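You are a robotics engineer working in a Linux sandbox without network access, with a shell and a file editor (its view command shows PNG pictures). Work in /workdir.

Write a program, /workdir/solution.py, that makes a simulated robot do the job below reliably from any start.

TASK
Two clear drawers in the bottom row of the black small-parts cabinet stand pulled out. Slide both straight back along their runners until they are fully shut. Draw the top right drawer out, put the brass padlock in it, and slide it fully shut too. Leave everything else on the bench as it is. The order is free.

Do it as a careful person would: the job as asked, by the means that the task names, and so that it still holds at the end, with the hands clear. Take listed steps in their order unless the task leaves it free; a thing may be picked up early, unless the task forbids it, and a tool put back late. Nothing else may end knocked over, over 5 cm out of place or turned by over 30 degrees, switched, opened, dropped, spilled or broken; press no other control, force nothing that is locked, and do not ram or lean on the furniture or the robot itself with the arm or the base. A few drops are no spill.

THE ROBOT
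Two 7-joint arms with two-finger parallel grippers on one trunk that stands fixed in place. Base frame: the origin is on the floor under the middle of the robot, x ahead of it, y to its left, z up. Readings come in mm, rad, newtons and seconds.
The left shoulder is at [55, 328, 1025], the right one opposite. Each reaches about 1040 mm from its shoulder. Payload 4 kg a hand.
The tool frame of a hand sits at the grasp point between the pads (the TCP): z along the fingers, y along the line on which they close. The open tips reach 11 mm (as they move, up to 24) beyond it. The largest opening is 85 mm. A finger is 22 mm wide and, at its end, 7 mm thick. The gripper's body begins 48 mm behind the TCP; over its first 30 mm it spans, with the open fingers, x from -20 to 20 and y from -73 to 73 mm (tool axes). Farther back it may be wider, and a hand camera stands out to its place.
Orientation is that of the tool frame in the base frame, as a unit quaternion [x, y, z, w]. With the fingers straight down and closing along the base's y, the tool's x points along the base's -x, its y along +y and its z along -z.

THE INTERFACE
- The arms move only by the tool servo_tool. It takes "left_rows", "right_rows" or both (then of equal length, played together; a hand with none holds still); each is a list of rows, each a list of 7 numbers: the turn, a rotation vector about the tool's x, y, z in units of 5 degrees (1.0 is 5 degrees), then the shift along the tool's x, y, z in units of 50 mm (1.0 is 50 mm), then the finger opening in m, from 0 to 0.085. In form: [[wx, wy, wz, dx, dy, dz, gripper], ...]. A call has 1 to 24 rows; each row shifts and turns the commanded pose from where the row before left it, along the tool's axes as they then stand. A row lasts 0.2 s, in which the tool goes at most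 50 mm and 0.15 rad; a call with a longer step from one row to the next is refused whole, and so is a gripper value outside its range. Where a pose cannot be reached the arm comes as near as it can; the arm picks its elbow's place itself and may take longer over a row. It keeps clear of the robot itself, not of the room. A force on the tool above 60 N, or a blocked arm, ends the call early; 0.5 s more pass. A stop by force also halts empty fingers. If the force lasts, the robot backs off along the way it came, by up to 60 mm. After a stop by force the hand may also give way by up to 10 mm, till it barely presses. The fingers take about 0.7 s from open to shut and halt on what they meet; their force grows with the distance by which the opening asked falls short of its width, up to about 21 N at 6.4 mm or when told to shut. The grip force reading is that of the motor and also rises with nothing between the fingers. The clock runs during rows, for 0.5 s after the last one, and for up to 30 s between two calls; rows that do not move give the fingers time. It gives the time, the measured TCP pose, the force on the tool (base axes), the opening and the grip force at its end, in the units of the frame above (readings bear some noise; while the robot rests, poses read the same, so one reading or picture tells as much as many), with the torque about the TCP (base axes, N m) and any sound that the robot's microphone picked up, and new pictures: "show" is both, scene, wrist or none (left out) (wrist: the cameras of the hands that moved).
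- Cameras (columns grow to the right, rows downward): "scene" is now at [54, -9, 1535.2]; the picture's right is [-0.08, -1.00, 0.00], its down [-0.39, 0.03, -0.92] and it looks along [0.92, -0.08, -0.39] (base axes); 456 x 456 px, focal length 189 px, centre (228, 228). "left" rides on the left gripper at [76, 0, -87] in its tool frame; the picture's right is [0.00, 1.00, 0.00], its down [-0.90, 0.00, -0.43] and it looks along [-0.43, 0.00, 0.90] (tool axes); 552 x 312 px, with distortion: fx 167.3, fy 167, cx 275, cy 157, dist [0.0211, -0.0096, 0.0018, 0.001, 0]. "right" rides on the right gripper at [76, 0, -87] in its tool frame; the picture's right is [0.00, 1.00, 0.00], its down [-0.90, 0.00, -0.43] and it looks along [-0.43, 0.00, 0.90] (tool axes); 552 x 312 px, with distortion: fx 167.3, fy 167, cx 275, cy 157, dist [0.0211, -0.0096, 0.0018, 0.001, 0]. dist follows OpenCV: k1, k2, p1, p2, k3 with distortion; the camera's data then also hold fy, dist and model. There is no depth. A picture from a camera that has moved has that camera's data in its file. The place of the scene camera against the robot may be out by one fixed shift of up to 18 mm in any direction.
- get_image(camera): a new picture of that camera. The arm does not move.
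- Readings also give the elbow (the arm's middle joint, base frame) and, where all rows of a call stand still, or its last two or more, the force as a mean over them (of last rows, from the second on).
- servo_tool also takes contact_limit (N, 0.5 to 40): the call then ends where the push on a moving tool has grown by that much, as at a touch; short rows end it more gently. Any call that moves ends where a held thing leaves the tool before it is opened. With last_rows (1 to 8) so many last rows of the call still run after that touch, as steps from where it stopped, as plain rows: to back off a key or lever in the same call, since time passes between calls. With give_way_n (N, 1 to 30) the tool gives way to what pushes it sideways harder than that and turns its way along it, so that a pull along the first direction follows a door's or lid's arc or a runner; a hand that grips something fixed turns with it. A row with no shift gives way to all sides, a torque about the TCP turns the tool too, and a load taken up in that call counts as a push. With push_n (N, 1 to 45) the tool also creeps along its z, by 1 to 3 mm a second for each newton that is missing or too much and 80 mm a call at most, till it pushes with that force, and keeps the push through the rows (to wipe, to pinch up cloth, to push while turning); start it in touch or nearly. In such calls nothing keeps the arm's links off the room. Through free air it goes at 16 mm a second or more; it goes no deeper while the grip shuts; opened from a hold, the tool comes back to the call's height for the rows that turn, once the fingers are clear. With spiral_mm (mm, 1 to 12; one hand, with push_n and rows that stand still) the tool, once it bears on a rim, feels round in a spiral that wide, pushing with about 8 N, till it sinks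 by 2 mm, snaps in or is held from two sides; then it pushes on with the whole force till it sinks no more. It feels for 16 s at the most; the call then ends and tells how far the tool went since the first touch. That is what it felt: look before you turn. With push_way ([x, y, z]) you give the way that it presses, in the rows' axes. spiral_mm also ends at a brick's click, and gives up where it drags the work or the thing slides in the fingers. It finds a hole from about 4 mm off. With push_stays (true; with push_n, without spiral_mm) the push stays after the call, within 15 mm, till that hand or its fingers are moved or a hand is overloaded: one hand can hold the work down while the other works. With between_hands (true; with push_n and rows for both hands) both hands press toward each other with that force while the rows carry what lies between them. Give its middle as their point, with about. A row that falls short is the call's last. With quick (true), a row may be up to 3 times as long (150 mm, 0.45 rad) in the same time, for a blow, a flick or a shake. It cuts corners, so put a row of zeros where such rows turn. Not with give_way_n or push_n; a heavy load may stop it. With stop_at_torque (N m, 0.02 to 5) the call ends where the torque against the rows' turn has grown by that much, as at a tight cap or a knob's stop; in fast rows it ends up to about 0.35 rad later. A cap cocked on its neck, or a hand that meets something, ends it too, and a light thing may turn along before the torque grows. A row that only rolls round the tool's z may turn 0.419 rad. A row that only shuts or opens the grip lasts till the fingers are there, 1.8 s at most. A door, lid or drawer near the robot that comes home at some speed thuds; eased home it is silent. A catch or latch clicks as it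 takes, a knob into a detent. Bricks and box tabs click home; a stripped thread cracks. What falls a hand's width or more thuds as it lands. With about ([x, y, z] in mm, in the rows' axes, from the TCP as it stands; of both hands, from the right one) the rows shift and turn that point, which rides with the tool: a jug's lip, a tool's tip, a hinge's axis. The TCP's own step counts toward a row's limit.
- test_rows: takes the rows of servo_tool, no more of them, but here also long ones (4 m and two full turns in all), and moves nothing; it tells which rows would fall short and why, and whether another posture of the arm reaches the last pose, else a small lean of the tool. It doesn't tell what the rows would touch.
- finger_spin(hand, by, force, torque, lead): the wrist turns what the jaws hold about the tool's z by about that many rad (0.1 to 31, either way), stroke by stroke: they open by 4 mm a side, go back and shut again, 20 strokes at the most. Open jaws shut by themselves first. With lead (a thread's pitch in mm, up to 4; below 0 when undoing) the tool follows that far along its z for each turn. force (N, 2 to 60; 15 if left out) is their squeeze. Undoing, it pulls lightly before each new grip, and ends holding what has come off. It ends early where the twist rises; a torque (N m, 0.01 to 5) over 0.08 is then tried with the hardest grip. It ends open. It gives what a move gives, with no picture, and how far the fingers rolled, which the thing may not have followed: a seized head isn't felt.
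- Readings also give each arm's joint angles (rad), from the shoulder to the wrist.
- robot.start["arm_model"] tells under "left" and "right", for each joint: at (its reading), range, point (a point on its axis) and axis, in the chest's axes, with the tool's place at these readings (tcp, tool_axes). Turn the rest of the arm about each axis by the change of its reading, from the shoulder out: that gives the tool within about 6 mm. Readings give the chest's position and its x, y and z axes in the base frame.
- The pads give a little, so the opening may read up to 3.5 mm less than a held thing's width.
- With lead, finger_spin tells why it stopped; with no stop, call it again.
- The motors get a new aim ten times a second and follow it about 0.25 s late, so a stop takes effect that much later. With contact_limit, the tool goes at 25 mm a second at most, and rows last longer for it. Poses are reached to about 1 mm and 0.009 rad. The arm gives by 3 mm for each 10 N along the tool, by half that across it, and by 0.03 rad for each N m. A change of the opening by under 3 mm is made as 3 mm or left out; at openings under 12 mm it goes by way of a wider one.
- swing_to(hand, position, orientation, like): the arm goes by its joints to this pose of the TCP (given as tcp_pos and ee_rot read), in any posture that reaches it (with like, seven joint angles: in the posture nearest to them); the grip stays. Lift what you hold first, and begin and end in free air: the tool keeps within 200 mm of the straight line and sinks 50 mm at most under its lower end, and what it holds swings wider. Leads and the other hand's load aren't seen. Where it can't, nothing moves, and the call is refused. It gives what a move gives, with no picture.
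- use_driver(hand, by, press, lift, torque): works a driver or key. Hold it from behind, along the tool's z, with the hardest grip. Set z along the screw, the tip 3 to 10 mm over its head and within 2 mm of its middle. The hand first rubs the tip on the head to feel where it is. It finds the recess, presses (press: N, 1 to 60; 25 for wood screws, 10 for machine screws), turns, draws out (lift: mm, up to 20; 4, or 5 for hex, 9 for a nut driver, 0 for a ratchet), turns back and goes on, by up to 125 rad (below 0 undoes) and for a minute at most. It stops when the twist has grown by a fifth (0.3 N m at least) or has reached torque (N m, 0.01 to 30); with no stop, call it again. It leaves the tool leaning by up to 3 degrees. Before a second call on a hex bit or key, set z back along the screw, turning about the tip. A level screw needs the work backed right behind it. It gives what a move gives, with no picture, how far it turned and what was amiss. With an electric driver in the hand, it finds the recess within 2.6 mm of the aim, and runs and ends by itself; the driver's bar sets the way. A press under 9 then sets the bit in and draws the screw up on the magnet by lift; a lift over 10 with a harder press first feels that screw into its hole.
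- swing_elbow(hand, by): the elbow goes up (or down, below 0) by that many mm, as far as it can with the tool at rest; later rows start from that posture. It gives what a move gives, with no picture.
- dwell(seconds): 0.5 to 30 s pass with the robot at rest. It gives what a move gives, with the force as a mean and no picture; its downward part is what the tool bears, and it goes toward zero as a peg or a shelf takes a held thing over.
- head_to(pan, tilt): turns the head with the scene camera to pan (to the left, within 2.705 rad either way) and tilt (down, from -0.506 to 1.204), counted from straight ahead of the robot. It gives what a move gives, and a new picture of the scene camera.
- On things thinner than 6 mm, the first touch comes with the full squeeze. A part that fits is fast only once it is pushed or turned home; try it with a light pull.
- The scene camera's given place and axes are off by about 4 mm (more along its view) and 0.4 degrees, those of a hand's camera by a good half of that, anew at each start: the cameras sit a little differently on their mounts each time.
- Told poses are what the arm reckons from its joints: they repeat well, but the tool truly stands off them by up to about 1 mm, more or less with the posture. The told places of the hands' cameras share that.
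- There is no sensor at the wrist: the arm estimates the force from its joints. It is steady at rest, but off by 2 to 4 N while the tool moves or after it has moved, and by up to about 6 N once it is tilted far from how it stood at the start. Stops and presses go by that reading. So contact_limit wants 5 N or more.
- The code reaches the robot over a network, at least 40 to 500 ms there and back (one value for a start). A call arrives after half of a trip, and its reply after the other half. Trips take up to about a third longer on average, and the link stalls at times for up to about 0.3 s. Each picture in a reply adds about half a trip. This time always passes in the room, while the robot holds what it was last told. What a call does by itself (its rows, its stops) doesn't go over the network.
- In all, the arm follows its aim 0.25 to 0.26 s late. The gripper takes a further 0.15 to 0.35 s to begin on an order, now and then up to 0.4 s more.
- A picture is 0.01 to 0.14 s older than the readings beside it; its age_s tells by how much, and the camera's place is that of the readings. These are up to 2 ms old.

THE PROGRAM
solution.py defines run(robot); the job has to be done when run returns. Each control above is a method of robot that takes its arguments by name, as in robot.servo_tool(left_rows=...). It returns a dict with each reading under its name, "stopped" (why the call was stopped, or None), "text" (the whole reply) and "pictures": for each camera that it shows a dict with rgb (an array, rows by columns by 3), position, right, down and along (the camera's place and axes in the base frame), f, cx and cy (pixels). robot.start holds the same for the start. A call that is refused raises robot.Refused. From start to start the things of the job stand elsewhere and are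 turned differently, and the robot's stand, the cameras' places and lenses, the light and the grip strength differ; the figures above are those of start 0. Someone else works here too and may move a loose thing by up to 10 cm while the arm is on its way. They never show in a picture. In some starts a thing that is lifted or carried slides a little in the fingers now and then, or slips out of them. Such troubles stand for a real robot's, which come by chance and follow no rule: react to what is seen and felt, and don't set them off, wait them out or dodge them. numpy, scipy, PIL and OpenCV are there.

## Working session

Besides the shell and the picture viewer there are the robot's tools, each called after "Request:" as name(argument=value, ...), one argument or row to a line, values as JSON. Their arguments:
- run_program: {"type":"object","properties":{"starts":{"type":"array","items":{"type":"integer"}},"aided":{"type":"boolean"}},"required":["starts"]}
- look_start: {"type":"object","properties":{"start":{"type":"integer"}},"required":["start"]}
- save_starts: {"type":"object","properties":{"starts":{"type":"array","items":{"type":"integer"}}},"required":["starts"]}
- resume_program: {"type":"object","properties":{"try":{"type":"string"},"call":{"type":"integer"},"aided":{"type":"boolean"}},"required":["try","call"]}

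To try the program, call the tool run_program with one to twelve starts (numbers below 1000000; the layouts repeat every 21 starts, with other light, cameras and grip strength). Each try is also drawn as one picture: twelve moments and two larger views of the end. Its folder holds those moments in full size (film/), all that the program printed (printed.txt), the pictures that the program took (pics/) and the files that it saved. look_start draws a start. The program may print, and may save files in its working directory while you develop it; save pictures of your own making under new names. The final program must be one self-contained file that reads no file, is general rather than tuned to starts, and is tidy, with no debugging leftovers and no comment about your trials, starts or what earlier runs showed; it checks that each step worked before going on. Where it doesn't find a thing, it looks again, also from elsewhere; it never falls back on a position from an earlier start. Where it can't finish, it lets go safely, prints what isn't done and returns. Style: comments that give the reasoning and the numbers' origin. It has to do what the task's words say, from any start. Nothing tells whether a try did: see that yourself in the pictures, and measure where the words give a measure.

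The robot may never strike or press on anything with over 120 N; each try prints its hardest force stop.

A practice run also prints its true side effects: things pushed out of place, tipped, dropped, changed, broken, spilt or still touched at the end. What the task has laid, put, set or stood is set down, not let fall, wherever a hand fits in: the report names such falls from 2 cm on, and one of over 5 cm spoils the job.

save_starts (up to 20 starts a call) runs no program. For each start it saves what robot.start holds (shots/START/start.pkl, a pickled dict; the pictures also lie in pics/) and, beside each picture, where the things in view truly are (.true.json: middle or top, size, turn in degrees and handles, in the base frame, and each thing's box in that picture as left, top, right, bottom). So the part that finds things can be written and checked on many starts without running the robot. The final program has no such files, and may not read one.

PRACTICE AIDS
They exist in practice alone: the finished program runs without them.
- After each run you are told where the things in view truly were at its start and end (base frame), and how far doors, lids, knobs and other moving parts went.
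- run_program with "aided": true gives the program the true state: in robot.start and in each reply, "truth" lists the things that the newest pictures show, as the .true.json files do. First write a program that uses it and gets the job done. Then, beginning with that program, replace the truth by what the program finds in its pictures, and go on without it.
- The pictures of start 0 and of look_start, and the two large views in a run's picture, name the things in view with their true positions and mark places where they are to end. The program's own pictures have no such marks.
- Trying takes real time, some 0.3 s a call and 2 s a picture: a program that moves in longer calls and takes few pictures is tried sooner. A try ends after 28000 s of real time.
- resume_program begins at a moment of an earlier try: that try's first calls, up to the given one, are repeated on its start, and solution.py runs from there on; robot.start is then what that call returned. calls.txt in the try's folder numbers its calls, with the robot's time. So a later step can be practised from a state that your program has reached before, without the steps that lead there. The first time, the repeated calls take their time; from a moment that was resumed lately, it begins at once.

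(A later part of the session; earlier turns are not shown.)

```bash
cd /workdir; cat > /tmp/summ.py <<'E'
import json,pickle,numpy as np
for s in range(40):
    d=pickle.load(open(f'shots/{s}/start.pkl','rb'))
    T={}
    for c in ['scene','left','right']:
        for t in json.load(open(f'shots/{s}/pics/000_{c}.true.json'))['things']:
            T.setdefault(t['name'],t)
    print('==',s,d['head pan, tilt'],d['pictures']['scene']['position'],d['pictures']['scene']['f'],d['pictures']['scene']['rgb'].shape,d['pictures']['left']['f'],d['left_tcp_pos'])
    if s<21:
      for n,t in T.items():
        print('   ',n,{k:v for k,v in t.items() if k not in('name','box','moves')})
E
python3 /tmp/summ.py
```

```text
== 0 [-0.082, 0.4] [  54.    -9.  1535.2] 189.0 (456, 456, 3) 167.3 [374.0, 334.4, 1129.2]
    bottom left fixings cabinet drawer {'centre': [900.0, -101.0, 909.0], 'handles': [[842.0, -42.0, 924.0]], 'axis': [-0.71, 0.71, 0.0], 'now': 100.0, 'shut_open': [0.0, 125.0]}
    bottom second fixings cabinet drawer {'centre': [832.0, -169.0, 909.0], 'handles': [[773.0, -111.0, 924.0]], 'axis': [-0.71, 0.71, 0.0], 'now': 100.0, 'shut_open': [0.0, 125.0]}
    top right fixings cabinet drawer {'centre': [765.0, -377.0, 1128.0], 'handles': [[707.0, -319.0, 1143.0]], 'axis': [-0.71, 0.71, 0.0], 'now': 0.0, 'shut_open': [0.0, 125.0]}
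    padlock {'centre': [870.0, 272.0, 887.0], 'size': [40.0, 62.0, 15.0], 'yaw': 134.0, 'tilt': 0, 'foot_top_z': [880.0, 895.0]}
    torch {'centre': [458.0, -62.0, 902.0], 'size': [167.0, 44.0, 44.0], 'yaw': -130.0, 'tilt': 0, 'foot_top_z': [880.0, 924.0], 'handles': [[473.0, -44.0, 898.0]]}
    second right fixings cabinet drawer {'centre': [765.0, -377.0, 1055.0], 'handles': [[707.0, -319.0, 1070.0]], 'axis': [-0.71, 0.71, 0.0], 'now': 0.0, 'shut_open': [0.0, 125.0]}
    third right fixings cabinet drawer {'centre': [765.0, -377.0, 982.0], 'handles': [[707.0, -319.0, 997.0]], 'axis': [-0.71, 0.71, 0.0], 'now': 0.0, 'shut_open': [0.0, 125.0]}
    safety goggles {'centre': [629.0, -34.0, 917.0], 'size': [164.0, 159.0, 76.0], 'yaw': -115.0, 'tilt': 1, 'foot_top_z': [879.0, 956.0]}
== 1 [0.103, 0.515] [  50.9   11.1 1522.8] 170.0 (456, 456, 3) 167.3 [374.1, 335.2, 1129.8]
    bottom left fixings cabinet drawer {'centre': [908.0, -35.0, 909.0], 'handles': [[825.0, -35.0, 924.0]], 'axis': [-1.0, 0.0, 0.0], 'now': 100.0, 'shut_open': [0.0, 125.0]}
    bottom second fixings cabinet drawer {'centre': [908.0, -132.0, 909.0], 'handles': [[825.0, -132.0, 924.0]], 'axis': [-1.0, 0.0, 0.0], 'now': 100.0, 'shut_open': [0.0, 125.0]}
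    top right fixings cabinet drawer {'centre': [1008.0, -326.0, 1128.0], 'handles': [[925.0, -326.0, 1143.0]], 'axis': [-1.0, 0.0, 0.0], 'now': 0.0, 'shut_open': [0.0, 125.0]}
    padlock {'centre': [654.0, 254.0, 887.0], 'size': [40.0, 62.0, 15.0], 'yaw': 38.0, 'tilt': 0, 'foot_top_z': [880.0, 895.0]}
    top right fixings cabinet drawer inside {'top': [1010.0, -326.0, 1111.0], 'size': [83.0, 145.0], 'yaw': -90.0}
    torch {'centre': [568.0, -320.0, 902.0], 'size': [167.0, 44.0, 44.0], 'yaw': -85.0, 'tilt': 0, 'foot_top_z': [880.0, 924.0], 'handles': [[565.0, -297.0, 898.0]]}
    seventeen millimetre socket {'centre': [598.0, 380.0, 902.0], 'size': [24.0, 24.0, 44.0], 'yaw': 60.0, 'tilt': 0, 'foot_top_z': [880.0, 924.0]}
    thirteen millimetre socket {'centre': [598.0, 420.0, 902.0], 'size': [22.0, 22.0, 44.0], 'yaw': 30.0, 'tilt': 0, 'foot_top_z': [880.0, 924.0]}
    pencil {'centre': [564.0, 200.0, 884.0], 'size': [172.0, 8.0, 8.0], 'yaw': -75.0, 'tilt': 0, 'foot_top_z': [880.0, 888.0]}
    eight millimetre socket {'centre': [598.0, 460.0, 902.0], 'size': [22.0, 22.0, 44.0], 'yaw': 0.0, 'tilt': 0, 'foot_top_z': [880.0, 924.0]}
    safety goggles {'centre': [669.0, -179.0, 917.0], 'size': [164.0, 159.0, 76.0], 'yaw': -70.0, 'tilt': 1, 'foot_top_z': [879.0, 956.0]}
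== 2 [-0.398, 0.497] [  43.5  -41.8 1524.7] 176.9 (456, 456, 3) 167.3 [374.0, 335.4, 1129.7]
    bottom left fixings cabinet drawer {'centre': [830.0, -454.0, 909.0], 'handles': [[771.0, -396.0, 924.0]], 'axis': [-0.71, 0.71, 0.0], 'now': 100.0, 'shut_open': [0.0, 125.0]}
    bottom second fixings cabinet drawer {'centre': [761.0, -523.0, 909.0], 'handles': [[703.0, -464.0, 924.0]], 'axis': [-0.71, 0.71, 0.0], 'now': 100.0, 'shut_open': [0.0, 125.0]}
    top right fixings cabinet drawer {'centre': [695.0, -731.0, 1128.0], 'handles': [[636.0, -672.0, 1143.0]], 'axis': [-0.71, 0.71, 0.0], 'now': 0.0, 'shut_open': [0.0, 125.0]}
    padlock {'centre': [948.0, -88.0, 887.0], 'size': [40.0, 62.0, 15.0], 'yaw': -159.0, 'tilt': 0, 'foot_top_z': [880.0, 895.0]}
    torch {'centre': [388.0, -416.0, 902.0], 'size': [167.0, 44.0, 44.0], 'yaw': -130.0, 'tilt': 0, 'foot_top_z': [880.0, 924.0], 'handles': [[402.0, -397.0, 898.0]]}
    safety goggles {'centre': [559.0, -388.0, 917.0], 'size': [164.0, 159.0, 76.0], 'yaw': -115.0, 'tilt': 1, 'foot_top_z': [879.0, 956.0]}
== 3 [-0.138, 0.681] [  43.6  -13.8 1505.4] 219.2 (456, 456, 3) 167.3 [374.0, 334.6, 1129.0]
    bottom left fixings cabinet drawer {'centre': [830.0, -101.0, 909.0], 'handles': [[771.0, -42.0, 924.0]], 'axis': [-0.71, 0.71, 0.0], 'now': 100.0, 'shut_open': [0.0, 125.0]}
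    bottom second fixings cabinet drawer {'centre': [761.0, -169.0, 909.0], 'handles': [[703.0, -111.0, 924.0]], 'axis': [-0.71, 0.71, 0.0], 'now': 100.0, 'shut_open': [0.0, 125.0]}
    top right fixings cabinet drawer {'centre': [695.0, -377.0, 1128.0], 'handles': [[636.0, -319.0, 1143.0]], 'axis': [-0.71, 0.71, 0.0], 'now': 0.0, 'shut_open': [0.0, 125.0]}
    padlock {'centre': [957.0, 319.0, 887.0], 'size': [40.0, 62.0, 15.0], 'yaw': -151.0, 'tilt': 0, 'foot_top_z': [880.0, 895.0]}
    top right fixings cabinet drawer inside {'top': [696.0, -378.0, 1111.0], 'size': [83.0, 145.0], 'yaw': -135.0}
    second right fixings cabinet drawer {'centre': [695.0, -377.0, 1055.0], 'handles': [[636.0, -319.0, 1070.0]], 'axis': [-0.71, 0.71, 0.0], 'now': 0.0, 'shut_open': [0.0, 125.0]}
    torch {'centre': [388.0, -62.0, 902.0], 'size': [167.0, 44.0, 44.0], 'yaw': -130.0, 'tilt': 0, 'foot_top_z': [880.0, 924.0], 'handles': [[402.0, -44.0, 898.0]]}
    third right fixings cabinet drawer {'centre': [695.0, -377.0, 982.0], 'handles': [[636.0, -319.0, 997.0]], 'axis': [-0.71, 0.71, 0.0], 'now': 0.0, 'shut_open': [0.0, 125.0]}
    top third fixings cabinet drawer {'centre': [763.0, -309.0, 1128.0], 'handles': [[705.0, -250.0, 1143.0]], 'axis': [-0.71, 0.71, 0.0], 'now': 0.0, 'shut_open': [0.0, 125.0]}
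    bottom right fixings cabinet drawer {'centre': [695.0, -377.0, 909.0], 'handles': [[636.0, -319.0, 924.0]], 'axis': [-0.71, 0.71, 0.0], 'now': 0.0, 'shut_open': [0.0, 125.0]}
    second third fixings cabinet drawer {'centre': [763.0, -309.0, 1055.0], 'handles': [[705.0, -250.0, 1070.0]], 'axis': [-0.71, 0.71, 0.0], 'now': 0.0, 'shut_open': [0.0, 125.0]}
    safety goggles {'centre': [559.0, -34.0, 917.0], 'size': [164.0, 159.0, 76.0], 'yaw': -115.0, 'tilt': 1, 'foot_top_z': [879.0, 956.0]}
    third third fixings cabinet drawer {'centre': [763.0, -309.0, 982.0], 'handles': [[705.0, -250.0, 997.0]], 'axis': [-0.71, 0.71, 0.0], 'now': 0.0, 'shut_open': [0.0, 125.0]}
    folding rule {'centre': [801.0, -278.0, 1197.0], 'size': [235.0, 17.0, 34.0], 'yaw': -137.0, 'tilt': 0, 'foot_top_z': [1180.0, 1214.0]}
    bottom third fixings cabinet drawer {'centre': [763.0, -309.0, 909.0], 'handles': [[705.0, -250.0, 924.0]], 'axis': [-0.71, 0.71, 0.0], 'now': 0.0, 'shut_open': [0.0, 125.0]}
== 4 [-0.148, 0.492] [  50.9  -16.  1525.2] 176.8 (456, 456, 3) 167.3 [373.7, 335.4, 1129.3]
    bottom left fixings cabinet drawer {'centre': [830.0, -30.0, 909.0], 'handles': [[771.0, 29.0, 924.0]], 'axis': [-0.71, 0.71, 0.0], 'now': 100.0, 'shut_open': [0.0, 125.0]}
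    bottom second fixings cabinet drawer {'centre': [761.0, -99.0, 909.0], 'handles': [[703.0, -40.0, 924.0]], 'axis': [-0.71, 0.71, 0.0], 'now': 100.0, 'shut_open': [0.0, 125.0]}
    top right fixings cabinet drawer {'centre': [695.0, -306.0, 1128.0], 'handles': [[636.0, -248.0, 1143.0]], 'axis': [-0.71, 0.71, 0.0], 'now': 0.0, 'shut_open': [0.0, 125.0]}
    top right fixings cabinet drawer inside {'top': [696.0, -308.0, 1111.0], 'size': [83.0, 145.0], 'yaw': -135.0}
    second right fixings cabinet drawer {'centre': [695.0, -306.0, 1055.0], 'handles': [[636.0, -248.0, 1070.0]], 'axis': [-0.71, 0.71, 0.0], 'now': 0.0, 'shut_open': [0.0, 125.0]}
    third right fixings cabinet drawer {'centre': [695.0, -306.0, 982.0], 'handles': [[636.0, -248.0, 997.0]], 'axis': [-0.71, 0.71, 0.0], 'now': 0.0, 'shut_open': [0.0, 125.0]}
    safety goggles {'centre': [559.0, 36.0, 917.0], 'size': [164.0, 159.0, 76.0], 'yaw': -115.0, 'tilt': 1, 'foot_top_z': [879.0, 956.0]}
    bottom right fixings cabinet drawer {'centre': [695.0, -306.0, 909.0], 'handles': [[636.0, -248.0, 924.0]], 'axis': [-0.71, 0.71, 0.0], 'now': 0.0, 'shut_open': [0.0, 125.0]}
    top third fixings cabinet drawer {'centre': [763.0, -238.0, 1128.0], 'handles': [[705.0, -179.0, 1143.0]], 'axis': [-0.71, 0.71, 0.0], 'now': 0.0, 'shut_open': [0.0, 125.0]}
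    torch {'centre': [388.0, 8.0, 902.0], 'size': [167.0, 44.0, 44.0], 'yaw': -130.0, 'tilt': 0, 'foot_top_z': [880.0, 924.0], 'handles': [[402.0, 27.0, 898.0]]}
    second third fixings cabinet drawer {'centre': [763.0, -238.0, 1055.0], 'handles': [[705.0, -179.0, 1070.0]], 'axis': [-0.71, 0.71, 0.0], 'now': 0.0, 'shut_open': [0.0, 125.0]}
    mug {'centre': [710.0, 225.0, 927.0], 'size': [116.0, 78.0, 95.0], 'yaw': -105.0, 'tilt': 0, 'foot_top_z': [880.0, 975.0], 'handles': [[696.0, 173.0, 935.0]]}
    third third fixings cabinet drawer {'centre': [763.0, -238.0, 982.0], 'handles': [[705.0, -179.0, 997.0]], 'axis': [-0.71, 0.71, 0.0], 'now': 0.0, 'shut_open': [0.0, 125.0]}
    pencil {'centre': [723.0, 408.0, 884.0], 'size': [172.0, 8.0, 8.0], 'yaw': -120.0, 'tilt': 0, 'foot_top_z': [880.0, 888.0]}
== 5 [-0.237, 0.496] [  48.9  -25.4 1524.8] 226.4 (456, 456, 3) 167.3 [373.5, 336.0, 1129.3]
    bottom left fixings cabinet drawer {'centre': [908.0, -135.0, 909.0], 'handles': [[825.0, -135.0, 924.0]], 'axis': [-1.0, 0.0, 0.0], 'now': 100.0, 'shut_open': [0.0, 125.0]}
    bottom second fixings cabinet drawer {'centre': [908.0, -232.0, 909.0], 'handles': [[825.0, -232.0, 924.0]], 'axis': [-1.0, 0.0, 0.0], 'now': 100.0, 'shut_open': [0.0, 125.0]}
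    top right fixings cabinet drawer {'centre': [1008.0, -426.0, 1128.0], 'handles': [[925.0, -426.0, 1143.0]], 'axis': [-1.0, 0.0, 0.0], 'now': 0.0, 'shut_open': [0.0, 125.0]}
    padlock {'centre': [638.0, 92.0, 887.0], 'size': [40.0, 62.0, 15.0], 'yaw': 90.0, 'tilt': 0, 'foot_top_z': [880.0, 895.0]}
    top right fixings cabinet drawer inside {'top': [1010.0, -426.0, 1111.0], 'size': [83.0, 145.0], 'yaw': -90.0}
    torch {'centre': [568.0, -420.0, 902.0], 'size': [167.0, 44.0, 44.0], 'yaw': -85.0, 'tilt': 0, 'foot_top_z': [880.0, 924.0], 'handles': [[565.0, -397.0, 898.0]]}
    thirteen millimetre socket {'centre': [598.0, 320.0, 902.0], 'size': [22.0, 22.0, 44.0], 'yaw': 30.0, 'tilt': 0, 'foot_top_z': [880.0, 924.0]}
    eight millimetre socket {'centre': [598.0, 360.0, 902.0], 'size': [22.0, 22.0, 44.0], 'yaw': 0.0, 'tilt': 0, 'foot_top_z': [880.0, 924.0]}
    seventeen millimetre socket {'centre': [598.0, 280.0, 902.0], 'size': [24.0, 24.0, 44.0], 'yaw': 60.0, 'tilt': 0, 'foot_top_z': [880.0, 924.0]}
    safety goggles {'centre': [669.0, -279.0, 917.0], 'size': [164.0, 159.0, 76.0], 'yaw': -70.0, 'tilt': 1, 'foot_top_z': [879.0, 956.0]}
    pencil {'centre': [535.0, 100.0, 884.0], 'size': [172.0, 8.0, 8.0], 'yaw': -75.0, 'tilt': 0, 'foot_top_z': [880.0, 888.0]}
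    spring clamp {'centre': [726.0, 295.0, 892.0], 'size': [152.0, 43.0, 23.0], 'yaw': -100.0, 'tilt': 1, 'foot_top_z': [879.0, 906.0], 'handles': [[711.0, 335.0, 892.0]]}
    wooden mallet {'centre': [695.0, 620.0, 910.0], 'size': [307.0, 115.0, 61.0], 'yaw': -88.0, 'tilt': 0, 'foot_top_z': [880.0, 941.0], 'handles': [[693.0, 688.0, 898.0]]}
== 6 [0.026, 0.517] [  51.3    2.8 1522.7] 183.0 (456, 456, 3) 167.3 [374.0, 334.9, 1129.9]
    bottom left fixings cabinet drawer {'centre': [908.0, 65.0, 909.0], 'handles': [[825.0, 65.0, 924.0]], 'axis': [-1.0, 0.0, 0.0], 'now': 100.0, 'shut_open': [0.0, 125.0]}
    bottom second fixings cabinet drawer {'centre': [908.0, -32.0, 909.0], 'handles': [[825.0, -32.0, 924.0]], 'axis': [-1.0, 0.0, 0.0], 'now': 100.0, 'shut_open': [0.0, 125.0]}
    top right fixings cabinet drawer {'centre': [1008.0, -226.0, 1128.0], 'handles': [[925.0, -226.0, 1143.0]], 'axis': [-1.0, 0.0, 0.0], 'now': 0.0, 'shut_open': [0.0, 125.0]}
    padlock {'centre': [677.0, 339.0, 887.0], 'size': [40.0, 62.0, 15.0], 'yaw': -81.0, 'tilt': 0, 'foot_top_z': [880.0, 895.0]}
    torch {'centre': [568.0, -220.0, 902.0], 'size': [167.0, 44.0, 44.0], 'yaw': -85.0, 'tilt': 0, 'foot_top_z': [880.0, 924.0], 'handles': [[565.0, -197.0, 898.0]]}
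    pencil {'centre': [598.0, 340.0, 884.0], 'size': [172.0, 8.0, 8.0], 'yaw': -75.0, 'tilt': 0, 'foot_top_z': [880.0, 888.0]}
    seventeen millimetre socket {'centre': [598.0, 480.0, 902.0], 'size': [24.0, 24.0, 44.0], 'yaw': 60.0, 'tilt': 0, 'foot_top_z': [880.0, 924.0]}
    thirteen millimetre socket {'centre': [598.0, 520.0, 902.0], 'size': [22.0, 22.0, 44.0], 'yaw': 30.0, 'tilt': 0, 'foot_top_z': [880.0, 924.0]}
    eight millimetre socket {'centre': [598.0, 560.0, 902.0], 'size': [22.0, 22.0, 44.0], 'yaw': 0.0, 'tilt': 0, 'foot_top_z': [880.0, 924.0]}
    mug {'centre': [718.0, 200.0, 927.0], 'size': [116.0, 78.0, 95.0], 'yaw': -60.0, 'tilt': 0, 'foot_top_z': [880.0, 975.0], 'handles': [[745.0, 154.0, 935.0]]}
    safety goggles {'centre': [669.0, -79.0, 917.0], 'size': [164.0, 159.0, 76.0], 'yaw': -70.0, 'tilt': 1, 'foot_top_z': [879.0, 956.0]}
== 7 [0.19, 0.681] [  42.8   19.  1505.4] 191.5 (456, 456, 3) 167.3 [373.5, 334.6, 1128.9]
    bottom left fixings cabinet drawer {'centre': [908.0, 165.0, 909.0], 'handles': [[825.0, 165.0, 924.0]], 'axis': [-1.0, 0.0, 0.0], 'now': 100.0, 'shut_open': [0.0, 125.0]}
    bottom second fixings cabinet drawer {'centre': [908.0, 68.0, 909.0], 'handles': [[825.0, 68.0, 924.0]], 'axis': [-1.0, 0.0, 0.0], 'now': 100.0, 'shut_open': [0.0, 125.0]}
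    top right fixings cabinet drawer {'centre': [1008.0, -126.0, 1128.0], 'handles': [[925.0, -126.0, 1143.0]], 'axis': [-1.0, 0.0, 0.0], 'now': 0.0, 'shut_open': [0.0, 125.0]}
    padlock {'centre': [599.0, 463.0, 887.0], 'size': [40.0, 62.0, 15.0], 'yaw': -147.0, 'tilt': 0, 'foot_top_z': [880.0, 895.0]}
    pencil {'centre': [499.0, 400.0, 884.0], 'size': [172.0, 8.0, 8.0], 'yaw': -75.0, 'tilt': 0, 'foot_top_z': [880.0, 888.0]}
    mug {'centre': [619.0, 260.0, 927.0], 'size': [116.0, 78.0, 95.0], 'yaw': -60.0, 'tilt': 0, 'foot_top_z': [880.0, 975.0], 'handles': [[646.0, 214.0, 935.0]]}
    torch {'centre': [568.0, -120.0, 902.0], 'size': [167.0, 44.0, 44.0], 'yaw': -85.0, 'tilt': 0, 'foot_top_z': [880.0, 924.0], 'handles': [[565.0, -97.0, 898.0]]}
    seventeen millimetre socket {'centre': [598.0, 580.0, 902.0], 'size': [24.0, 24.0, 44.0], 'yaw': 60.0, 'tilt': 0, 'foot_top_z': [880.0, 924.0]}
    tape measure {'centre': [729.0, 380.0, 913.0], 'size': [72.0, 32.0, 67.0], 'yaw': -40.0, 'tilt': 1, 'foot_top_z': [880.0, 947.0]}
    thirteen millimetre socket {'centre': [598.0, 620.0, 902.0], 'size': [22.0, 22.0, 44.0], 'yaw': 30.0, 'tilt': 0, 'foot_top_z': [880.0, 924.0]}
== 8 [-0.005, 0.386] [ 5.4700e+01 -5.0000e-01  1.5369e+03] 177.2 (456, 456, 3) 167.3 [373.6, 335.4, 1129.3]
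    bottom left fixings cabinet drawer {'centre': [900.0, -30.0, 909.0], 'handles': [[842.0, 29.0, 924.0]], 'axis': [-0.71, 0.71, 0.0], 'now': 100.0, 'shut_open': [0.0, 125.0]}
< truncated lines 100-148 >
....0]}
    thirteen millimetre socket {'centre': [348.0, 970.0, 902.0], 'size': [22.0, 22.0, 44.0], 'yaw': 30.0, 'tilt': 0, 'foot_top_z': [880.0, 924.0]}
== 13 [0.585, 0.436] [  35.4   60.4 1531.4] 178.0 (456, 456, 3) 167.3 [163.5, 656.3, 1129.7]
    bottom left fixings cabinet drawer {'centre': [658.0, 516.0, 909.0], 'handles': [[575.0, 516.0, 924.0]], 'axis': [-1.0, 0.0, 0.0], 'now': 100.0, 'shut_open': [0.0, 125.0]}
    bottom second fixings cabinet drawer {'centre': [658.0, 419.0, 909.0], 'handles': [[575.0, 418.0, 924.0]], 'axis': [-1.0, 0.0, 0.0], 'now': 100.0, 'shut_open': [0.0, 125.0]}
    top right fixings cabinet drawer {'centre': [758.0, 225.0, 1128.0], 'handles': [[675.0, 225.0, 1143.0]], 'axis': [-1.0, 0.0, 0.0], 'now': 0.0, 'shut_open': [0.0, 125.0]}
    padlock {'centre': [591.0, 833.0, 887.0], 'size': [40.0, 62.0, 15.0], 'yaw': -179.0, 'tilt': 0, 'foot_top_z': [880.0, 895.0]}
    top right fixings cabinet drawer inside {'top': [760.0, 225.0, 1111.0], 'size': [83.0, 145.0], 'yaw': -90.0}
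    pencil {'centre': [292.0, 750.0, 884.0], 'size': [172.0, 8.0, 8.0], 'yaw': -75.0, 'tilt': 0, 'foot_top_z': [880.0, 888.0]}
    mug {'centre': [412.0, 610.0, 927.0], 'size': [116.0, 78.0, 95.0], 'yaw': -60.0, 'tilt': 0, 'foot_top_z': [880.0, 975.0], 'handles': [[439.0, 564.0, 935.0]]}
    seventeen millimetre socket {'centre': [348.0, 930.0, 902.0], 'size': [24.0, 24.0, 44.0], 'yaw': 60.0, 'tilt': 0, 'foot_top_z': [880.0, 924.0]}
    tape measure {'centre': [522.0, 730.0, 913.0], 'size': [72.0, 32.0, 67.0], 'yaw': -40.0, 'tilt': 1, 'foot_top_z': [880.0, 947.0]}
    safety goggles {'centre': [419.0, 371.0, 917.0], 'size': [164.0, 159.0, 76.0], 'yaw': -70.0, 'tilt': 1, 'foot_top_z': [879.0, 956.0]}
    thirteen millimetre socket {'centre': [348.0, 970.0, 902.0], 'size': [22.0, 22.0, 44.0], 'yaw': 30.0, 'tilt': 0, 'foot_top_z': [880.0, 924.0]}
== 14 [-0.093, 0.414] [  53.6  -10.2 1533.8] 190.6 (456, 456, 3) 167.3 [373.4, 335.7, 1129.1]
    bottom left fixings cabinet drawer {'centre': [900.0, -171.0, 909.0], 'handles': [[842.0, -113.0, 924.0]], 'axis': [-0.71, 0.71, 0.0], 'now': 100.0, 'shut_open': [0.0, 125.0]}
    bottom second fixings cabinet drawer {'centre': [832.0, -240.0, 909.0], 'handles': [[773.0, -181.0, 924.0]], 'axis': [-0.71, 0.71, 0.0], 'now': 100.0, 'shut_open': [0.0, 125.0]}
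    top right fixings cabinet drawer {'centre': [765.0, -448.0, 1128.0], 'handles': [[707.0, -389.0, 1143.0]], 'axis': [-0.71, 0.71, 0.0], 'now': 0.0, 'shut_open': [0.0, 125.0]}
    padlock {'centre': [957.0, 192.0, 887.0], 'size': [40.0, 62.0, 15.0], 'yaw': 92.0, 'tilt': 0, 'foot_top_z': [880.0, 895.0]}
    top right fixings cabinet drawer inside {'top': [767.0, -449.0, 1111.0], 'size': [83.0, 145.0], 'yaw': -135.0}
    torch {'centre': [458.0, -133.0, 902.0], 'size': [167.0, 44.0, 44.0], 'yaw': -130.0, 'tilt': 0, 'foot_top_z': [880.0, 924.0], 'handles': [[473.0, -115.0, 898.0]]}
    safety goggles {'centre': [629.0, -105.0, 917.0], 'size': [164.0, 159.0, 76.0], 'yaw': -115.0, 'tilt': 1, 'foot_top_z': [879.0, 956.0]}
    second right fixings cabinet drawer {'centre': [765.0, -448.0, 1055.0], 'handles': [[707.0, -389.0, 1070.0]], 'axis': [-0.71, 0.71, 0.0], 'now': 0.0, 'shut_open': [0.0, 125.0]}
    third right fixings cabinet drawer {'centre': [765.0, -448.0, 982.0], 'handles': [[707.0, -389.0, 997.0]], 'axis': [-0.71, 0.71, 0.0], 'now': 0.0, 'shut_open': [0.0, 125.0]}
== 15 [-0.119, 0.452] [  52.4  -12.9 1529.5] 225.0 (456, 456, 3) 167.3 [373.9, 335.3, 1129.4]
    bottom left fixings cabinet drawer {'centre': [900.0, -101.0, 909.0], 'handles': [[842.0, -42.0, 924.0]], 'axis': [-0.71, 0.71, 0.0], 'now': 100.0, 'shut_open': [0.0, 125.0]}
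    bottom second fixings cabinet drawer {'centre': [832.0, -169.0, 909.0], 'handles': [[773.0, -111.0, 924.0]], 'axis': [-0.71, 0.71, 0.0], 'now': 100.0, 'shut_open': [0.0, 125.0]}
    top right fixings cabinet drawer {'centre': [765.0, -377.0, 1128.0], 'handles': [[707.0, -319.0, 1143.0]], 'axis': [-0.71, 0.71, 0.0], 'now': 0.0, 'shut_open': [0.0, 125.0]}
    padlock {'centre': [1025.0, 311.0, 887.0], 'size': [40.0, 62.0, 15.0], 'yaw': -157.0, 'tilt': 0, 'foot_top_z': [880.0, 895.0]}
    top right fixings cabinet drawer inside {'top': [767.0, -378.0, 1111.0], 'size': [83.0, 145.0], 'yaw': -135.0}
    torch {'centre': [458.0, -62.0, 902.0], 'size': [167.0, 44.0, 44.0], 'yaw': -130.0, 'tilt': 0, 'foot_top_z': [880.0, 924.0], 'handles': [[473.0, -44.0, 898.0]]}
    second right fixings cabinet drawer {'centre': [765.0, -377.0, 1055.0], 'handles': [[707.0, -319.0, 1070.0]], 'axis': [-0.71, 0.71, 0.0], 'now': 0.0, 'shut_open': [0.0, 125.0]}
    third right fixings cabinet drawer {'centre': [765.0, -377.0, 982.0], 'handles': [[707.0, -319.0, 997.0]], 'axis': [-0.71, 0.71, 0.0], 'now': 0.0, 'shut_open': [0.0, 125.0]}
    safety goggles {'centre': [629.0, -34.0, 917.0], 'size': [164.0, 159.0, 76.0], 'yaw': -115.0, 'tilt': 1, 'foot_top_z': [879.0, 956.0]}
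== 16 [-0.105, 0.646] [  45.7  -10.7 1509.1] 204.3 (456, 456, 3) 167.3 [374.1, 336.1, 1129.1]
    bottom left fixings cabinet drawer {'centre': [900.0, -171.0, 909.0], 'handles': [[842.0, -113.0, 924.0]], 'axis': [-0.71, 0.71, 0.0], 'now': 100.0, 'shut_open': [0.0, 125.0]}
    bottom second fixings cabinet drawer {'centre': [832.0, -240.0, 909.0], 'handles': [[773.0, -181.0, 924.0]], 'axis': [-0.71, 0.71, 0.0], 'now': 100.0, 'shut_open': [0.0, 125.0]}
    top right fixings cabinet drawer {'centre': [765.0, -448.0, 1128.0], 'handles': [[707.0, -389.0, 1143.0]], 'axis': [-0.71, 0.71, 0.0], 'now': 0.0, 'shut_open': [0.0, 125.0]}
    padlock {'centre': [947.0, 199.0, 887.0], 'size': [40.0, 62.0, 15.0], 'yaw': 102.0, 'tilt': 0, 'foot_top_z': [880.0, 895.0]}
    torch {'centre': [458.0, -133.0, 902.0], 'size': [167.0, 44.0, 44.0], 'yaw': -130.0, 'tilt': 0, 'foot_top_z': [880.0, 924.0], 'handles': [[473.0, -115.0, 898.0]]}
    safety goggles {'centre': [629.0, -105.0, 917.0], 'size': [164.0, 159.0, 76.0], 'yaw': -115.0, 'tilt': 1, 'foot_top_z': [879.0, 956.0]}
    second right fixings cabinet drawer {'centre': [765.0, -448.0, 1055.0], 'handles': [[707.0, -389.0, 1070.0]], 'axis': [-0.71, 0.71, 0.0], 'now': 0.0, 'shut_open': [0.0, 125.0]}
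    third right fixings cabinet drawer {'centre': [765.0, -448.0, 982.0], 'handles': [[707.0, -389.0, 997.0]], 'axis': [-0.71, 0.71, 0.0], 'now': 0.0, 'shut_open': [0.0, 125.0]}
== 17 [-0.136, 0.386] [  53.6  -14.9 1536.9] 188.3 (456, 456, 3) 167.3 [373.7, 336.0, 1129.1]
    bottom left fixings cabinet drawer {'centre': [900.0, -171.0, 909.0], 'handles': [[842.0, -113.0, 924.0]], 'axis': [-0.71, 0.71, 0.0], 'now': 100.0, 'shut_open': [0.0, 125.0]}
    bottom second fixings cabinet drawer {'centre': [832.0, -240.0, 909.0], 'handles': [[773.0, -181.0, 924.0]], 'axis': [-0.71, 0.71, 0.0], 'now': 100.0, 'shut_open': [0.0, 125.0]}
    top right fixings cabinet drawer {'centre': [765.0, -448.0, 1128.0], 'handles': [[707.0, -389.0, 1143.0]], 'axis': [-0.71, 0.71, 0.0], 'now': 0.0, 'shut_open': [0.0, 125.0]}
    padlock {'centre': [968.0, 189.0, 887.0], 'size': [40.0, 62.0, 15.0], 'yaw': -101.0, 'tilt': 0, 'foot_top_z': [880.0, 895.0]}
    top right fixings cabinet drawer inside {'top': [767.0, -449.0, 1111.0], 'size': [83.0, 145.0], 'yaw': -135.0}
    torch {'centre': [458.0, -133.0, 902.0], 'size': [167.0, 44.0, 44.0], 'yaw': -130.0, 'tilt': 0, 'foot_top_z': [880.0, 924.0], 'handles': [[473.0, -115.0, 898.0]]}
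    safety goggles {'centre': [629.0, -105.0, 917.0], 'size': [164.0, 159.0, 76.0], 'yaw': -115.0, 'tilt': 1, 'foot_top_z': [879.0, 956.0]}
    second right fixings cabinet drawer {'centre': [765.0, -448.0, 1055.0], 'handles': [[707.0, -389.0, 1070.0]], 'axis': [-0.71, 0.71, 0.0], 'now': 0.0, 'shut_open': [0.0, 125.0]}
    third right fixings cabinet drawer {'centre': [765.0, -448.0, 982.0], 'handles': [[707.0, -389.0, 997.0]], 'axis': [-0.71, 0.71, 0.0], 'now': 0.0, 'shut_open': [0.0, 125.0]}
== 18 [0.005, 0.443] [5.3400e+01 6.0000e-01 1.5305e+03] 229.7 (456, 456, 3) 167.3 [373.4, 335.3, 1129.5]
    bottom left fixings cabinet drawer {'centre': [908.0, -35.0, 909.0], 'handles': [[825.0, -35.0, 924.0]], 'axis': [-1.0, 0.0, 0.0], 'now': 100.0, 'shut_open': [0.0, 125.0]}
    bottom second fixings cabinet drawer {'centre': [908.0, -132.0, 909.0], 'handles': [[825.0, -132.0, 924.0]], 'axis': [-1.0, 0.0, 0.0], 'now': 100.0, 'shut_open': [0.0, 125.0]}
    top right fixings cabinet drawer {'centre': [1008.0, -326.0, 1128.0], 'handles': [[925.0, -326.0, 1143.0]], 'axis': [-1.0, 0.0, 0.0], 'now': 0.0, 'shut_open': [0.0, 125.0]}
    padlock {'centre': [789.0, 288.0, 887.0], 'size': [40.0, 62.0, 15.0], 'yaw': -71.0, 'tilt': 0, 'foot_top_z': [880.0, 895.0]}
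    torch {'centre': [568.0, -320.0, 902.0], 'size': [167.0, 44.0, 44.0], 'yaw': -85.0, 'tilt': 0, 'foot_top_z': [880.0, 924.0], 'handles': [[565.0, -297.0, 898.0]]}
    pencil {'centre': [498.0, 200.0, 884.0], 'size': [172.0, 8.0, 8.0], 'yaw': -75.0, 'tilt': 0, 'foot_top_z': [880.0, 888.0]}
    seventeen millimetre socket {'centre': [598.0, 380.0, 902.0], 'size': [24.0, 24.0, 44.0], 'yaw': 60.0, 'tilt': 0, 'foot_top_z': [880.0, 924.0]}
    thirteen millimetre socket {'centre': [598.0, 420.0, 902.0], 'size': [22.0, 22.0, 44.0], 'yaw': 30.0, 'tilt': 0, 'foot_top_z': [880.0, 924.0]}
    eight millimetre socket {'centre': [598.0, 460.0, 902.0], 'size': [22.0, 22.0, 44.0], 'yaw': 0.0, 'tilt': 0, 'foot_top_z': [880.0, 924.0]}
    safety goggles {'centre': [669.0, -179.0, 917.0], 'size': [164.0, 159.0, 76.0], 'yaw': -70.0, 'tilt': 1, 'foot_top_z': [879.0, 956.0]}
    spring clamp {'centre': [689.0, 395.0, 892.0], 'size': [152.0, 43.0, 23.0], 'yaw': -100.0, 'tilt': 1, 'foot_top_z': [879.0, 906.0], 'handles': [[674.0, 435.0, 892.0]]}
    mug {'centre': [618.0, 60.0, 927.0], 'size': [116.0, 78.0, 95.0], 'yaw': -60.0, 'tilt': 0, 'foot_top_z': [880.0, 975.0], 'handles': [[645.0, 14.0, 935.0]]}
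    tape measure {'centre': [728.0, 180.0, 913.0], 'size': [72.0, 32.0, 67.0], 'yaw': -40.0, 'tilt': 1, 'foot_top_z': [880.0, 947.0]}
== 19 [-0.047, 0.677] [  44.7   -4.8 1505.9] 183.9 (456, 456, 3) 167.3 [373.9, 335.3, 1129.5]
    bottom left fixings cabinet drawer {'centre': [900.0, -30.0, 909.0], 'handles': [[842.0, 29.0, 924.0]], 'axis': [-0.71, 0.71, 0.0], 'now': 100.0, 'shut_open': [0.0, 125.0]}
    bottom second fixings cabinet drawer {'centre': [832.0, -99.0, 909.0], 'handles': [[773.0, -40.0, 924.0]], 'axis': [-0.71, 0.71, 0.0], 'now': 100.0, 'shut_open': [0.0, 125.0]}
    top right fixings cabinet drawer {'centre': [765.0, -306.0, 1128.0], 'handles': [[707.0, -248.0, 1143.0]], 'axis': [-0.71, 0.71, 0.0], 'now': 0.0, 'shut_open': [0.0, 125.0]}
    padlock {'centre': [971.0, 322.0, 887.0], 'size': [40.0, 62.0, 15.0], 'yaw': 143.0, 'tilt': 0, 'foot_top_z': [880.0, 895.0]}
    second right fixings cabinet drawer {'centre': [765.0, -306.0, 1055.0], 'handles': [[707.0, -248.0, 1070.0]], 'axis': [-0.71, 0.71, 0.0], 'now': 0.0, 'shut_open': [0.0, 125.0]}
    torch {'centre': [458.0, 8.0, 902.0], 'size': [167.0, 44.0, 44.0], 'yaw': -130.0, 'tilt': 0, 'foot_top_z': [880.0, 924.0], 'handles': [[473.0, 27.0, 898.0]]}
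    third right fixings cabinet drawer {'centre': [765.0, -306.0, 982.0], 'handles': [[707.0, -248.0, 997.0]], 'axis': [-0.71, 0.71, 0.0], 'now': 0.0, 'shut_open': [0.0, 125.0]}
    safety goggles {'centre': [629.0, 36.0, 917.0], 'size': [164.0, 159.0, 76.0], 'yaw': -115.0, 'tilt': 1, 'foot_top_z': [879.0, 956.0]}
== 20 [-0.215, 0.597] [  46.   -22.2 1514. ] 188.6 (456, 456, 3) 167.3 [373.8, 335.4, 1129.4]
    bottom left fixings cabinet drawer {'centre': [908.0, -135.0, 909.0], 'handles': [[825.0, -135.0, 924.0]], 'axis': [-1.0, 0.0, 0.0], 'now': 100.0, 'shut_open': [0.0, 125.0]}
    bottom second fixings cabinet drawer {'centre': [908.0, -232.0, 909.0], 'handles': [[825.0, -232.0, 924.0]], 'axis': [-1.0, 0.0, 0.0], 'now': 100.0, 'shut_open': [0.0, 125.0]}
    top right fixings cabinet drawer {'centre': [1008.0, -426.0, 1128.0], 'handles': [[925.0, -426.0, 1143.0]], 'axis': [-1.0, 0.0, 0.0], 'now': 0.0, 'shut_open': [0.0, 125.0]}
    padlock {'centre': [673.0, 210.0, 887.0], 'size': [40.0, 62.0, 15.0], 'yaw': -138.0, 'tilt': 0, 'foot_top_z': [880.0, 895.0]}
    top right fixings cabinet drawer inside {'top': [1010.0, -426.0, 1111.0], 'size': [83.0, 145.0], 'yaw': -90.0}
    torch {'centre': [568.0, -420.0, 902.0], 'size': [167.0, 44.0, 44.0], 'yaw': -85.0, 'tilt': 0, 'foot_top_z': [880.0, 924.0], 'handles': [[565.0, -397.0, 898.0]]}
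    thirteen millimetre socket {'centre': [598.0, 320.0, 902.0], 'size': [22.0, 22.0, 44.0], 'yaw': 30.0, 'tilt': 0, 'foot_top_z': [880.0, 924.0]}
    eight millimetre socket {'centre': [598.0, 360.0, 902.0], 'size': [22.0, 22.0, 44.0], 'yaw': 0.0, 'tilt': 0, 'foot_top_z': [880.0, 924.0]}
    seventeen millimetre socket {'centre': [598.0, 280.0, 902.0], 'size': [24.0, 24.0, 44.0], 'yaw': 60.0, 'tilt': 0, 'foot_top_z': [880.0, 924.0]}
    safety goggles {'centre': [669.0, -279.0, 917.0], 'size': [164.0, 159.0, 76.0], 'yaw': -70.0, 'tilt': 1, 'foot_top_z': [879.0, 956.0]}
    pencil {'centre': [598.0, 164.0, 884.0], 'size': [172.0, 8.0, 8.0], 'yaw': -75.0, 'tilt': 0, 'foot_top_z': [880.0, 888.0]}
== 21 [-0.122, 0.646] [  45.5  -12.4 1509. ] 187.9 (456, 456, 3) 167.3 [373.4, 335.3, 1129.2]
== 22 [0.061, 0.468] [  52.6    6.6 1527.9] 202.4 (456, 456, 3) 167.3 [374.1, 334.5, 1129.7]
== 23 [-0.548, 0.569] [  34.1  -55.  1517.1] 219.8 (456, 456, 3) 167.3 [373.8, 335.1, 1129.4]
== 24 [-0.182, 0.609] [  46.2  -18.8 1512.8] 188.6 (456, 456, 3) 167.3 [373.7, 335.3, 1129.6]
== 25 [-0.117, 0.501] [  51.1  -12.7 1524.3] 225.6 (456, 456, 3) 167.3 [373.6, 335.6, 1129.3]
== 26 [-0.119, 0.522] [  50.4  -12.6 1521.9] 169.9 (456, 456, 3) 167.3 [373.6, 336.0, 1128.8]
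== 27 [0.133, 0.696] [  43.    13.1 1504. ] 190.1 (456, 456, 3) 167.3 [373.5, 335.3, 1129.5]
== 28 [0.126, 0.555] [  49.2   13.4 1518.6] 197.5 (456, 456, 3) 167.3 [374.3, 335.3, 1130.1]
== 29 [0.0, 0.661] [  45.5   -0.  1507.4] 194.0 (456, 456, 3) 167.3 [373.8, 335.0, 1129.5]
== 30 [-0.159, 0.588] [  47.5  -16.6 1515. ] 202.8 (456, 456, 3) 167.3 [374.2, 335.3, 1130.0]
== 31 [-0.091, 0.532] [  50.4   -9.8 1521. ] 206.5 (456, 456, 3) 167.3 [373.8, 334.5, 1129.5]
== 32 [-0.131, 0.585] [  48.   -13.7 1515.3] 186.1 (456, 456, 3) 167.3 [373.9, 335.1, 1129.3]
== 33 [0.635, 0.531] [  30.    63.4 1521.1] 234.1 (456, 456, 3) 167.3 [163.9, 655.8, 1129.8]
== 34 [0.599, 0.731] [  25.    55.3 1500.6] 187.2 (456, 456, 3) 167.3 [163.4, 655.5, 1129.6]
== 35 [-0.155, 0.553] [  48.8  -16.5 1518.6] 214.7 (456, 456, 3) 167.3 [373.9, 335.3, 1129.7]
== 36 [-0.075, 0.396] [  54.2   -8.4 1535.8] 170.8 (456, 456, 3) 167.3 [373.5, 335.1, 1129.6]
== 37 [-0.178, 0.408] [  52.5  -19.5 1534.4] 221.6 (456, 456, 3) 167.3 [373.9, 335.1, 1129.6]
== 38 [-0.182, 0.401] [  52.5  -19.9 1535.2] 196.3 (456, 456, 3) 167.3 [373.8, 335.7, 1129.5]
== 39 [-0.066, 0.567] [  49.3   -7.1 1517.2] 197.6 (456, 456, 3) 167.3 [373.8, 335.4, 1129.2]
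```

```bash
cd /workdir; mkdir -p dev view; cat > dev/summ.py <<'E'
import json,pickle,numpy as np
for s in range(40):
    d=pickle.load(open(f'shots/{s}/start.pkl','rb'))
    T={}
    for c in ['scene','left','right']:
        for t in json.load(open(f'shots/{s}/pics/000_{c}.true.json'))['things']:
            T.setdefault(t['name'],t)
    tr=T.get('top right fixings cabinet drawer'); p=T.get('padlock')
    bl=T['bottom left fixings cabinet drawer']; b2=T.get('bottom second fixings cabinet drawer')
    a=np.array(tr['axis']);a/=np.linalg.norm(a); r=np.cross([0,0,1],a)
    h=np.array(tr['handles'][0])
    rel=(np.array(p['centre'])-h) if p else None
    print(s,'TRh',h,'ax',a[:2].round(2),bl['now'],b2 and b2['now'],'pad',p and (p['centre'][:2],p['yaw']), 'rel(out,right)',p and (round(rel@a),round(rel@r)),'L',d['left_tcp_pos'][:2],'R',d['right_tcp_pos'][:2])
E
python3 dev/summ.py
python3 -c "
from PIL import Image
W=Image.new('RGB',(456*4,456*3))
for i,s in enumerate([0,1,2,3,5,7,9,10,11,12,13,15]):
    W.paste(Image.open(f'shots/{s}/pics/000_scene.png'),((i%4)*456,(i//4)*456))
W.save('view/m.png')"
```

```text
0 TRh [ 707. -319. 1143.] ax [-0.71  0.71] 100.0 100.0 pad ([870.0, 272.0], 134.0) rel(out,right) (303, -533) L [374.0, 334.4] R [374.3, -335.9]
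1 TRh [ 925. -326. 1143.] ax [-1.  0.] 100.0 100.0 pad ([654.0, 254.0], 38.0) rel(out,right) (271, -580) L [374.1, 335.2] R [373.7, -335.7]
2 TRh [ 636. -672. 1143.] ax [-0.71  0.71] 100.0 100.0 pad ([948.0, -88.0], -159.0) rel(out,right) (192, -634) L [374.0, 335.4] R [374.5, -334.5]
3 TRh [ 636. -319. 1143.] ax [-0.71  0.71] 100.0 100.0 pad ([957.0, 319.0], -151.0) rel(out,right) (224, -678) L [374.0, 334.6] R [373.8, -335.2]
4 TRh [ 636. -248. 1143.] ax [-0.71  0.71] 100.0 100.0 pad None rel(out,right) None L [373.7, 335.4] R [373.7, -335.0]
5 TRh [ 925. -426. 1143.] ax [-1.  0.] 100.0 100.0 pad ([638.0, 92.0], 90.0) rel(out,right) (287, -518) L [373.5, 336.0] R [373.7, -335.7]
6 TRh [ 925. -226. 1143.] ax [-1.  0.] 100.0 100.0 pad ([677.0, 339.0], -81.0) rel(out,right) (248, -565) L [374.0, 334.9] R [373.9, -335.7]
7 TRh [ 925. -126. 1143.] ax [-1.  0.] 100.0 100.0 pad ([599.0, 463.0], -147.0) rel(out,right) (326, -589) L [373.5, 334.6] R [374.2, -336.2]
8 TRh [ 707. -248. 1143.] ax [-0.71  0.71] 100.0 100.0 pad ([868.0, 296.0], 25.0) rel(out,right) (271, -499) L [373.6, 335.4] R [373.6, -335.7]
9 TRh [ 636. -319. 1143.] ax [-0.71  0.71] 100.0 100.0 pad ([947.0, 306.0], 115.0) rel(out,right) (222, -662) L [373.5, 335.6] R [373.7, -335.4]
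10 TRh [ 777. -319. 1143.] ax [-0.71  0.71] 100.0 100.0 pad ([944.0, 279.0], 178.0) rel(out,right) (305, -541) L [373.5, 335.4] R [373.7, -335.3]
11 TRh [ 707. -248. 1143.] ax [-0.71  0.71] 100.0 100.0 pad ([897.0, 373.0], -107.0) rel(out,right) (305, -573) L [374.1, 335.0] R [373.9, -335.6]
12 TRh [ 675.  225. 1143.] ax [-1.  0.] 100.0 100.0 pad ([451.0, 920.0], 114.0) rel(out,right) (224, -695) L [163.9, 655.6] R [373.9, -335.9]
13 TRh [ 675.  225. 1143.] ax [-1.  0.] 100.0 100.0 pad ([591.0, 833.0], -179.0) rel(out,right) (84, -608) L [163.5, 656.3] R [373.5, -335.4]
14 TRh [ 707. -389. 1143.] ax [-0.71  0.71] 100.0 100.0 pad ([957.0, 192.0], 92.0) rel(out,right) (234, -588) L [373.4, 335.7] R [373.3, -335.5]
15 TRh [ 707. -319. 1143.] ax [-0.71  0.71] 100.0 100.0 pad ([1025.0, 311.0], -157.0) rel(out,right) (221, -670) L [373.9, 335.3] R [373.8, -335.0]
16 TRh [ 707. -389. 1143.] ax [-0.71  0.71] 100.0 100.0 pad ([947.0, 199.0], 102.0) rel(out,right) (246, -585) L [374.1, 336.1] R [373.4, -335.1]
17 TRh [ 707. -389. 1143.] ax [-0.71  0.71] 100.0 100.0 pad ([968.0, 189.0], -101.0) rel(out,right) (224, -593) L [373.7, 336.0] R [373.6, -335.5]
18 TRh [ 925. -326. 1143.] ax [-1.  0.] 100.0 100.0 pad ([789.0, 288.0], -71.0) rel(out,right) (136, -614) L [373.4, 335.3] R [373.9, -334.8]
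19 TRh [ 707. -248. 1143.] ax [-0.71  0.71] 100.0 100.0 pad ([971.0, 322.0], 143.0) rel(out,right) (216, -590) L [373.9, 335.3] R [373.8, -335.5]
20 TRh [ 925. -426. 1143.] ax [-1.  0.] 100.0 100.0 pad ([673.0, 210.0], -138.0) rel(out,right) (252, -636) L [373.8, 335.4] R [373.5, -335.6]
21 TRh [ 707. -319. 1143.] ax [-0.71  0.71] 100.0 100.0 pad ([870.0, 272.0], 134.0) rel(out,right) (303, -533) L [373.4, 335.3] R [374.0, -335.5]
22 TRh [ 925. -326. 1143.] ax [-1.  0.] 100.0 100.0 pad ([654.0, 254.0], 38.0) rel(out,right) (271, -580) L [374.1, 334.5] R [373.4, -335.7]
23 TRh [ 636. -672. 1143.] ax [-0.71  0.71] 100.0 100.0 pad ([948.0, -88.0], -159.0) rel(out,right) (192, -634) L [373.8, 335.1] R [374.1, -335.5]
24 TRh [ 636. -319. 1143.] ax [-0.71  0.71] 100.0 100.0 pad ([957.0, 319.0], -151.0) rel(out,right) (224, -678) L [373.7, 335.3] R [373.3, -335.5]
25 TRh [ 636. -248. 1143.] ax [-0.71  0.71] 100.0 100.0 pad None rel(out,right) None L [373.6, 335.6] R [373.9, -335.4]
26 TRh [ 925. -426. 1143.] ax [-1.  0.] 100.0 100.0 pad ([638.0, 92.0], 90.0) rel(out,right) (287, -518) L [373.6, 336.0] R [373.8, -336.1]
27 TRh [ 925. -226. 1143.] ax [-1.  0.] 100.0 100.0 pad ([677.0, 339.0], -81.0) rel(out,right) (248, -565) L [373.5, 335.3] R [373.5, -335.0]
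28 TRh [ 925. -126. 1143.] ax [-1.  0.] 100.0 100.0 pad ([599.0, 463.0], -147.0) rel(out,right) (326, -589) L [374.3, 335.3] R [373.6, -335.4]
29 TRh [ 707. -248. 1143.] ax [-0.71  0.71] 100.0 100.0 pad ([868.0, 296.0], 25.0) rel(out,right) (271, -499) L [373.8, 335.0] R [373.8, -335.2]
30 TRh [ 636. -319. 1143.] ax [-0.71  0.71] 100.0 100.0 pad ([947.0, 306.0], 115.0) rel(out,right) (222, -662) L [374.2, 335.3] R [373.1, -335.1]
31 TRh [ 777. -319. 1143.] ax [-0.71  0.71] 100.0 100.0 pad ([944.0, 279.0], 178.0) rel(out,right) (305, -541) L [373.8, 334.5] R [373.6, -335.2]
32 TRh [ 707. -248. 1143.] ax [-0.71  0.71] 100.0 100.0 pad ([897.0, 373.0], -107.0) rel(out,right) (305, -573) L [373.9, 335.1] R [373.7, -335.8]
33 TRh [ 675.  225. 1143.] ax [-1.  0.] 100.0 100.0 pad ([451.0, 920.0], 114.0) rel(out,right) (224, -695) L [163.9, 655.8] R [374.0, -336.1]
34 TRh [ 675.  225. 1143.] ax [-1.  0.] 100.0 100.0 pad ([591.0, 833.0], -179.0) rel(out,right) (84, -608) L [163.4, 655.5] R [374.0, -334.4]
35 TRh [ 707. -389. 1143.] ax [-0.71  0.71] 100.0 100.0 pad ([957.0, 192.0], 92.0) rel(out,right) (234, -588) L [373.9, 335.3] R [373.6, -335.5]
36 TRh [ 707. -319. 1143.] ax [-0.71  0.71] 100.0 100.0 pad ([1025.0, 311.0], -157.0) rel(out,right) (221, -670) L [373.5, 335.1] R [498.7, -335.4]
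37 TRh [ 707. -389. 1143.] ax [-0.71  0.71] 100.0 100.0 pad ([947.0, 199.0], 102.0) rel(out,right) (246, -585) L [373.9, 335.1] R [373.2, -335.4]
38 TRh [ 707. -389. 1143.] ax [-0.71  0.71] 100.0 100.0 pad ([968.0, 189.0], -101.0) rel(out,right) (224, -593) L [373.8, 335.7] R [373.0, -334.6]
39 TRh [ 925. -326. 1143.] ax [-1.  0.] 100.0 100.0 pad ([789.0, 288.0], -71.0) rel(out,right) (136, -614) L [373.8, 335.4] R [374.1, -335.4]
```

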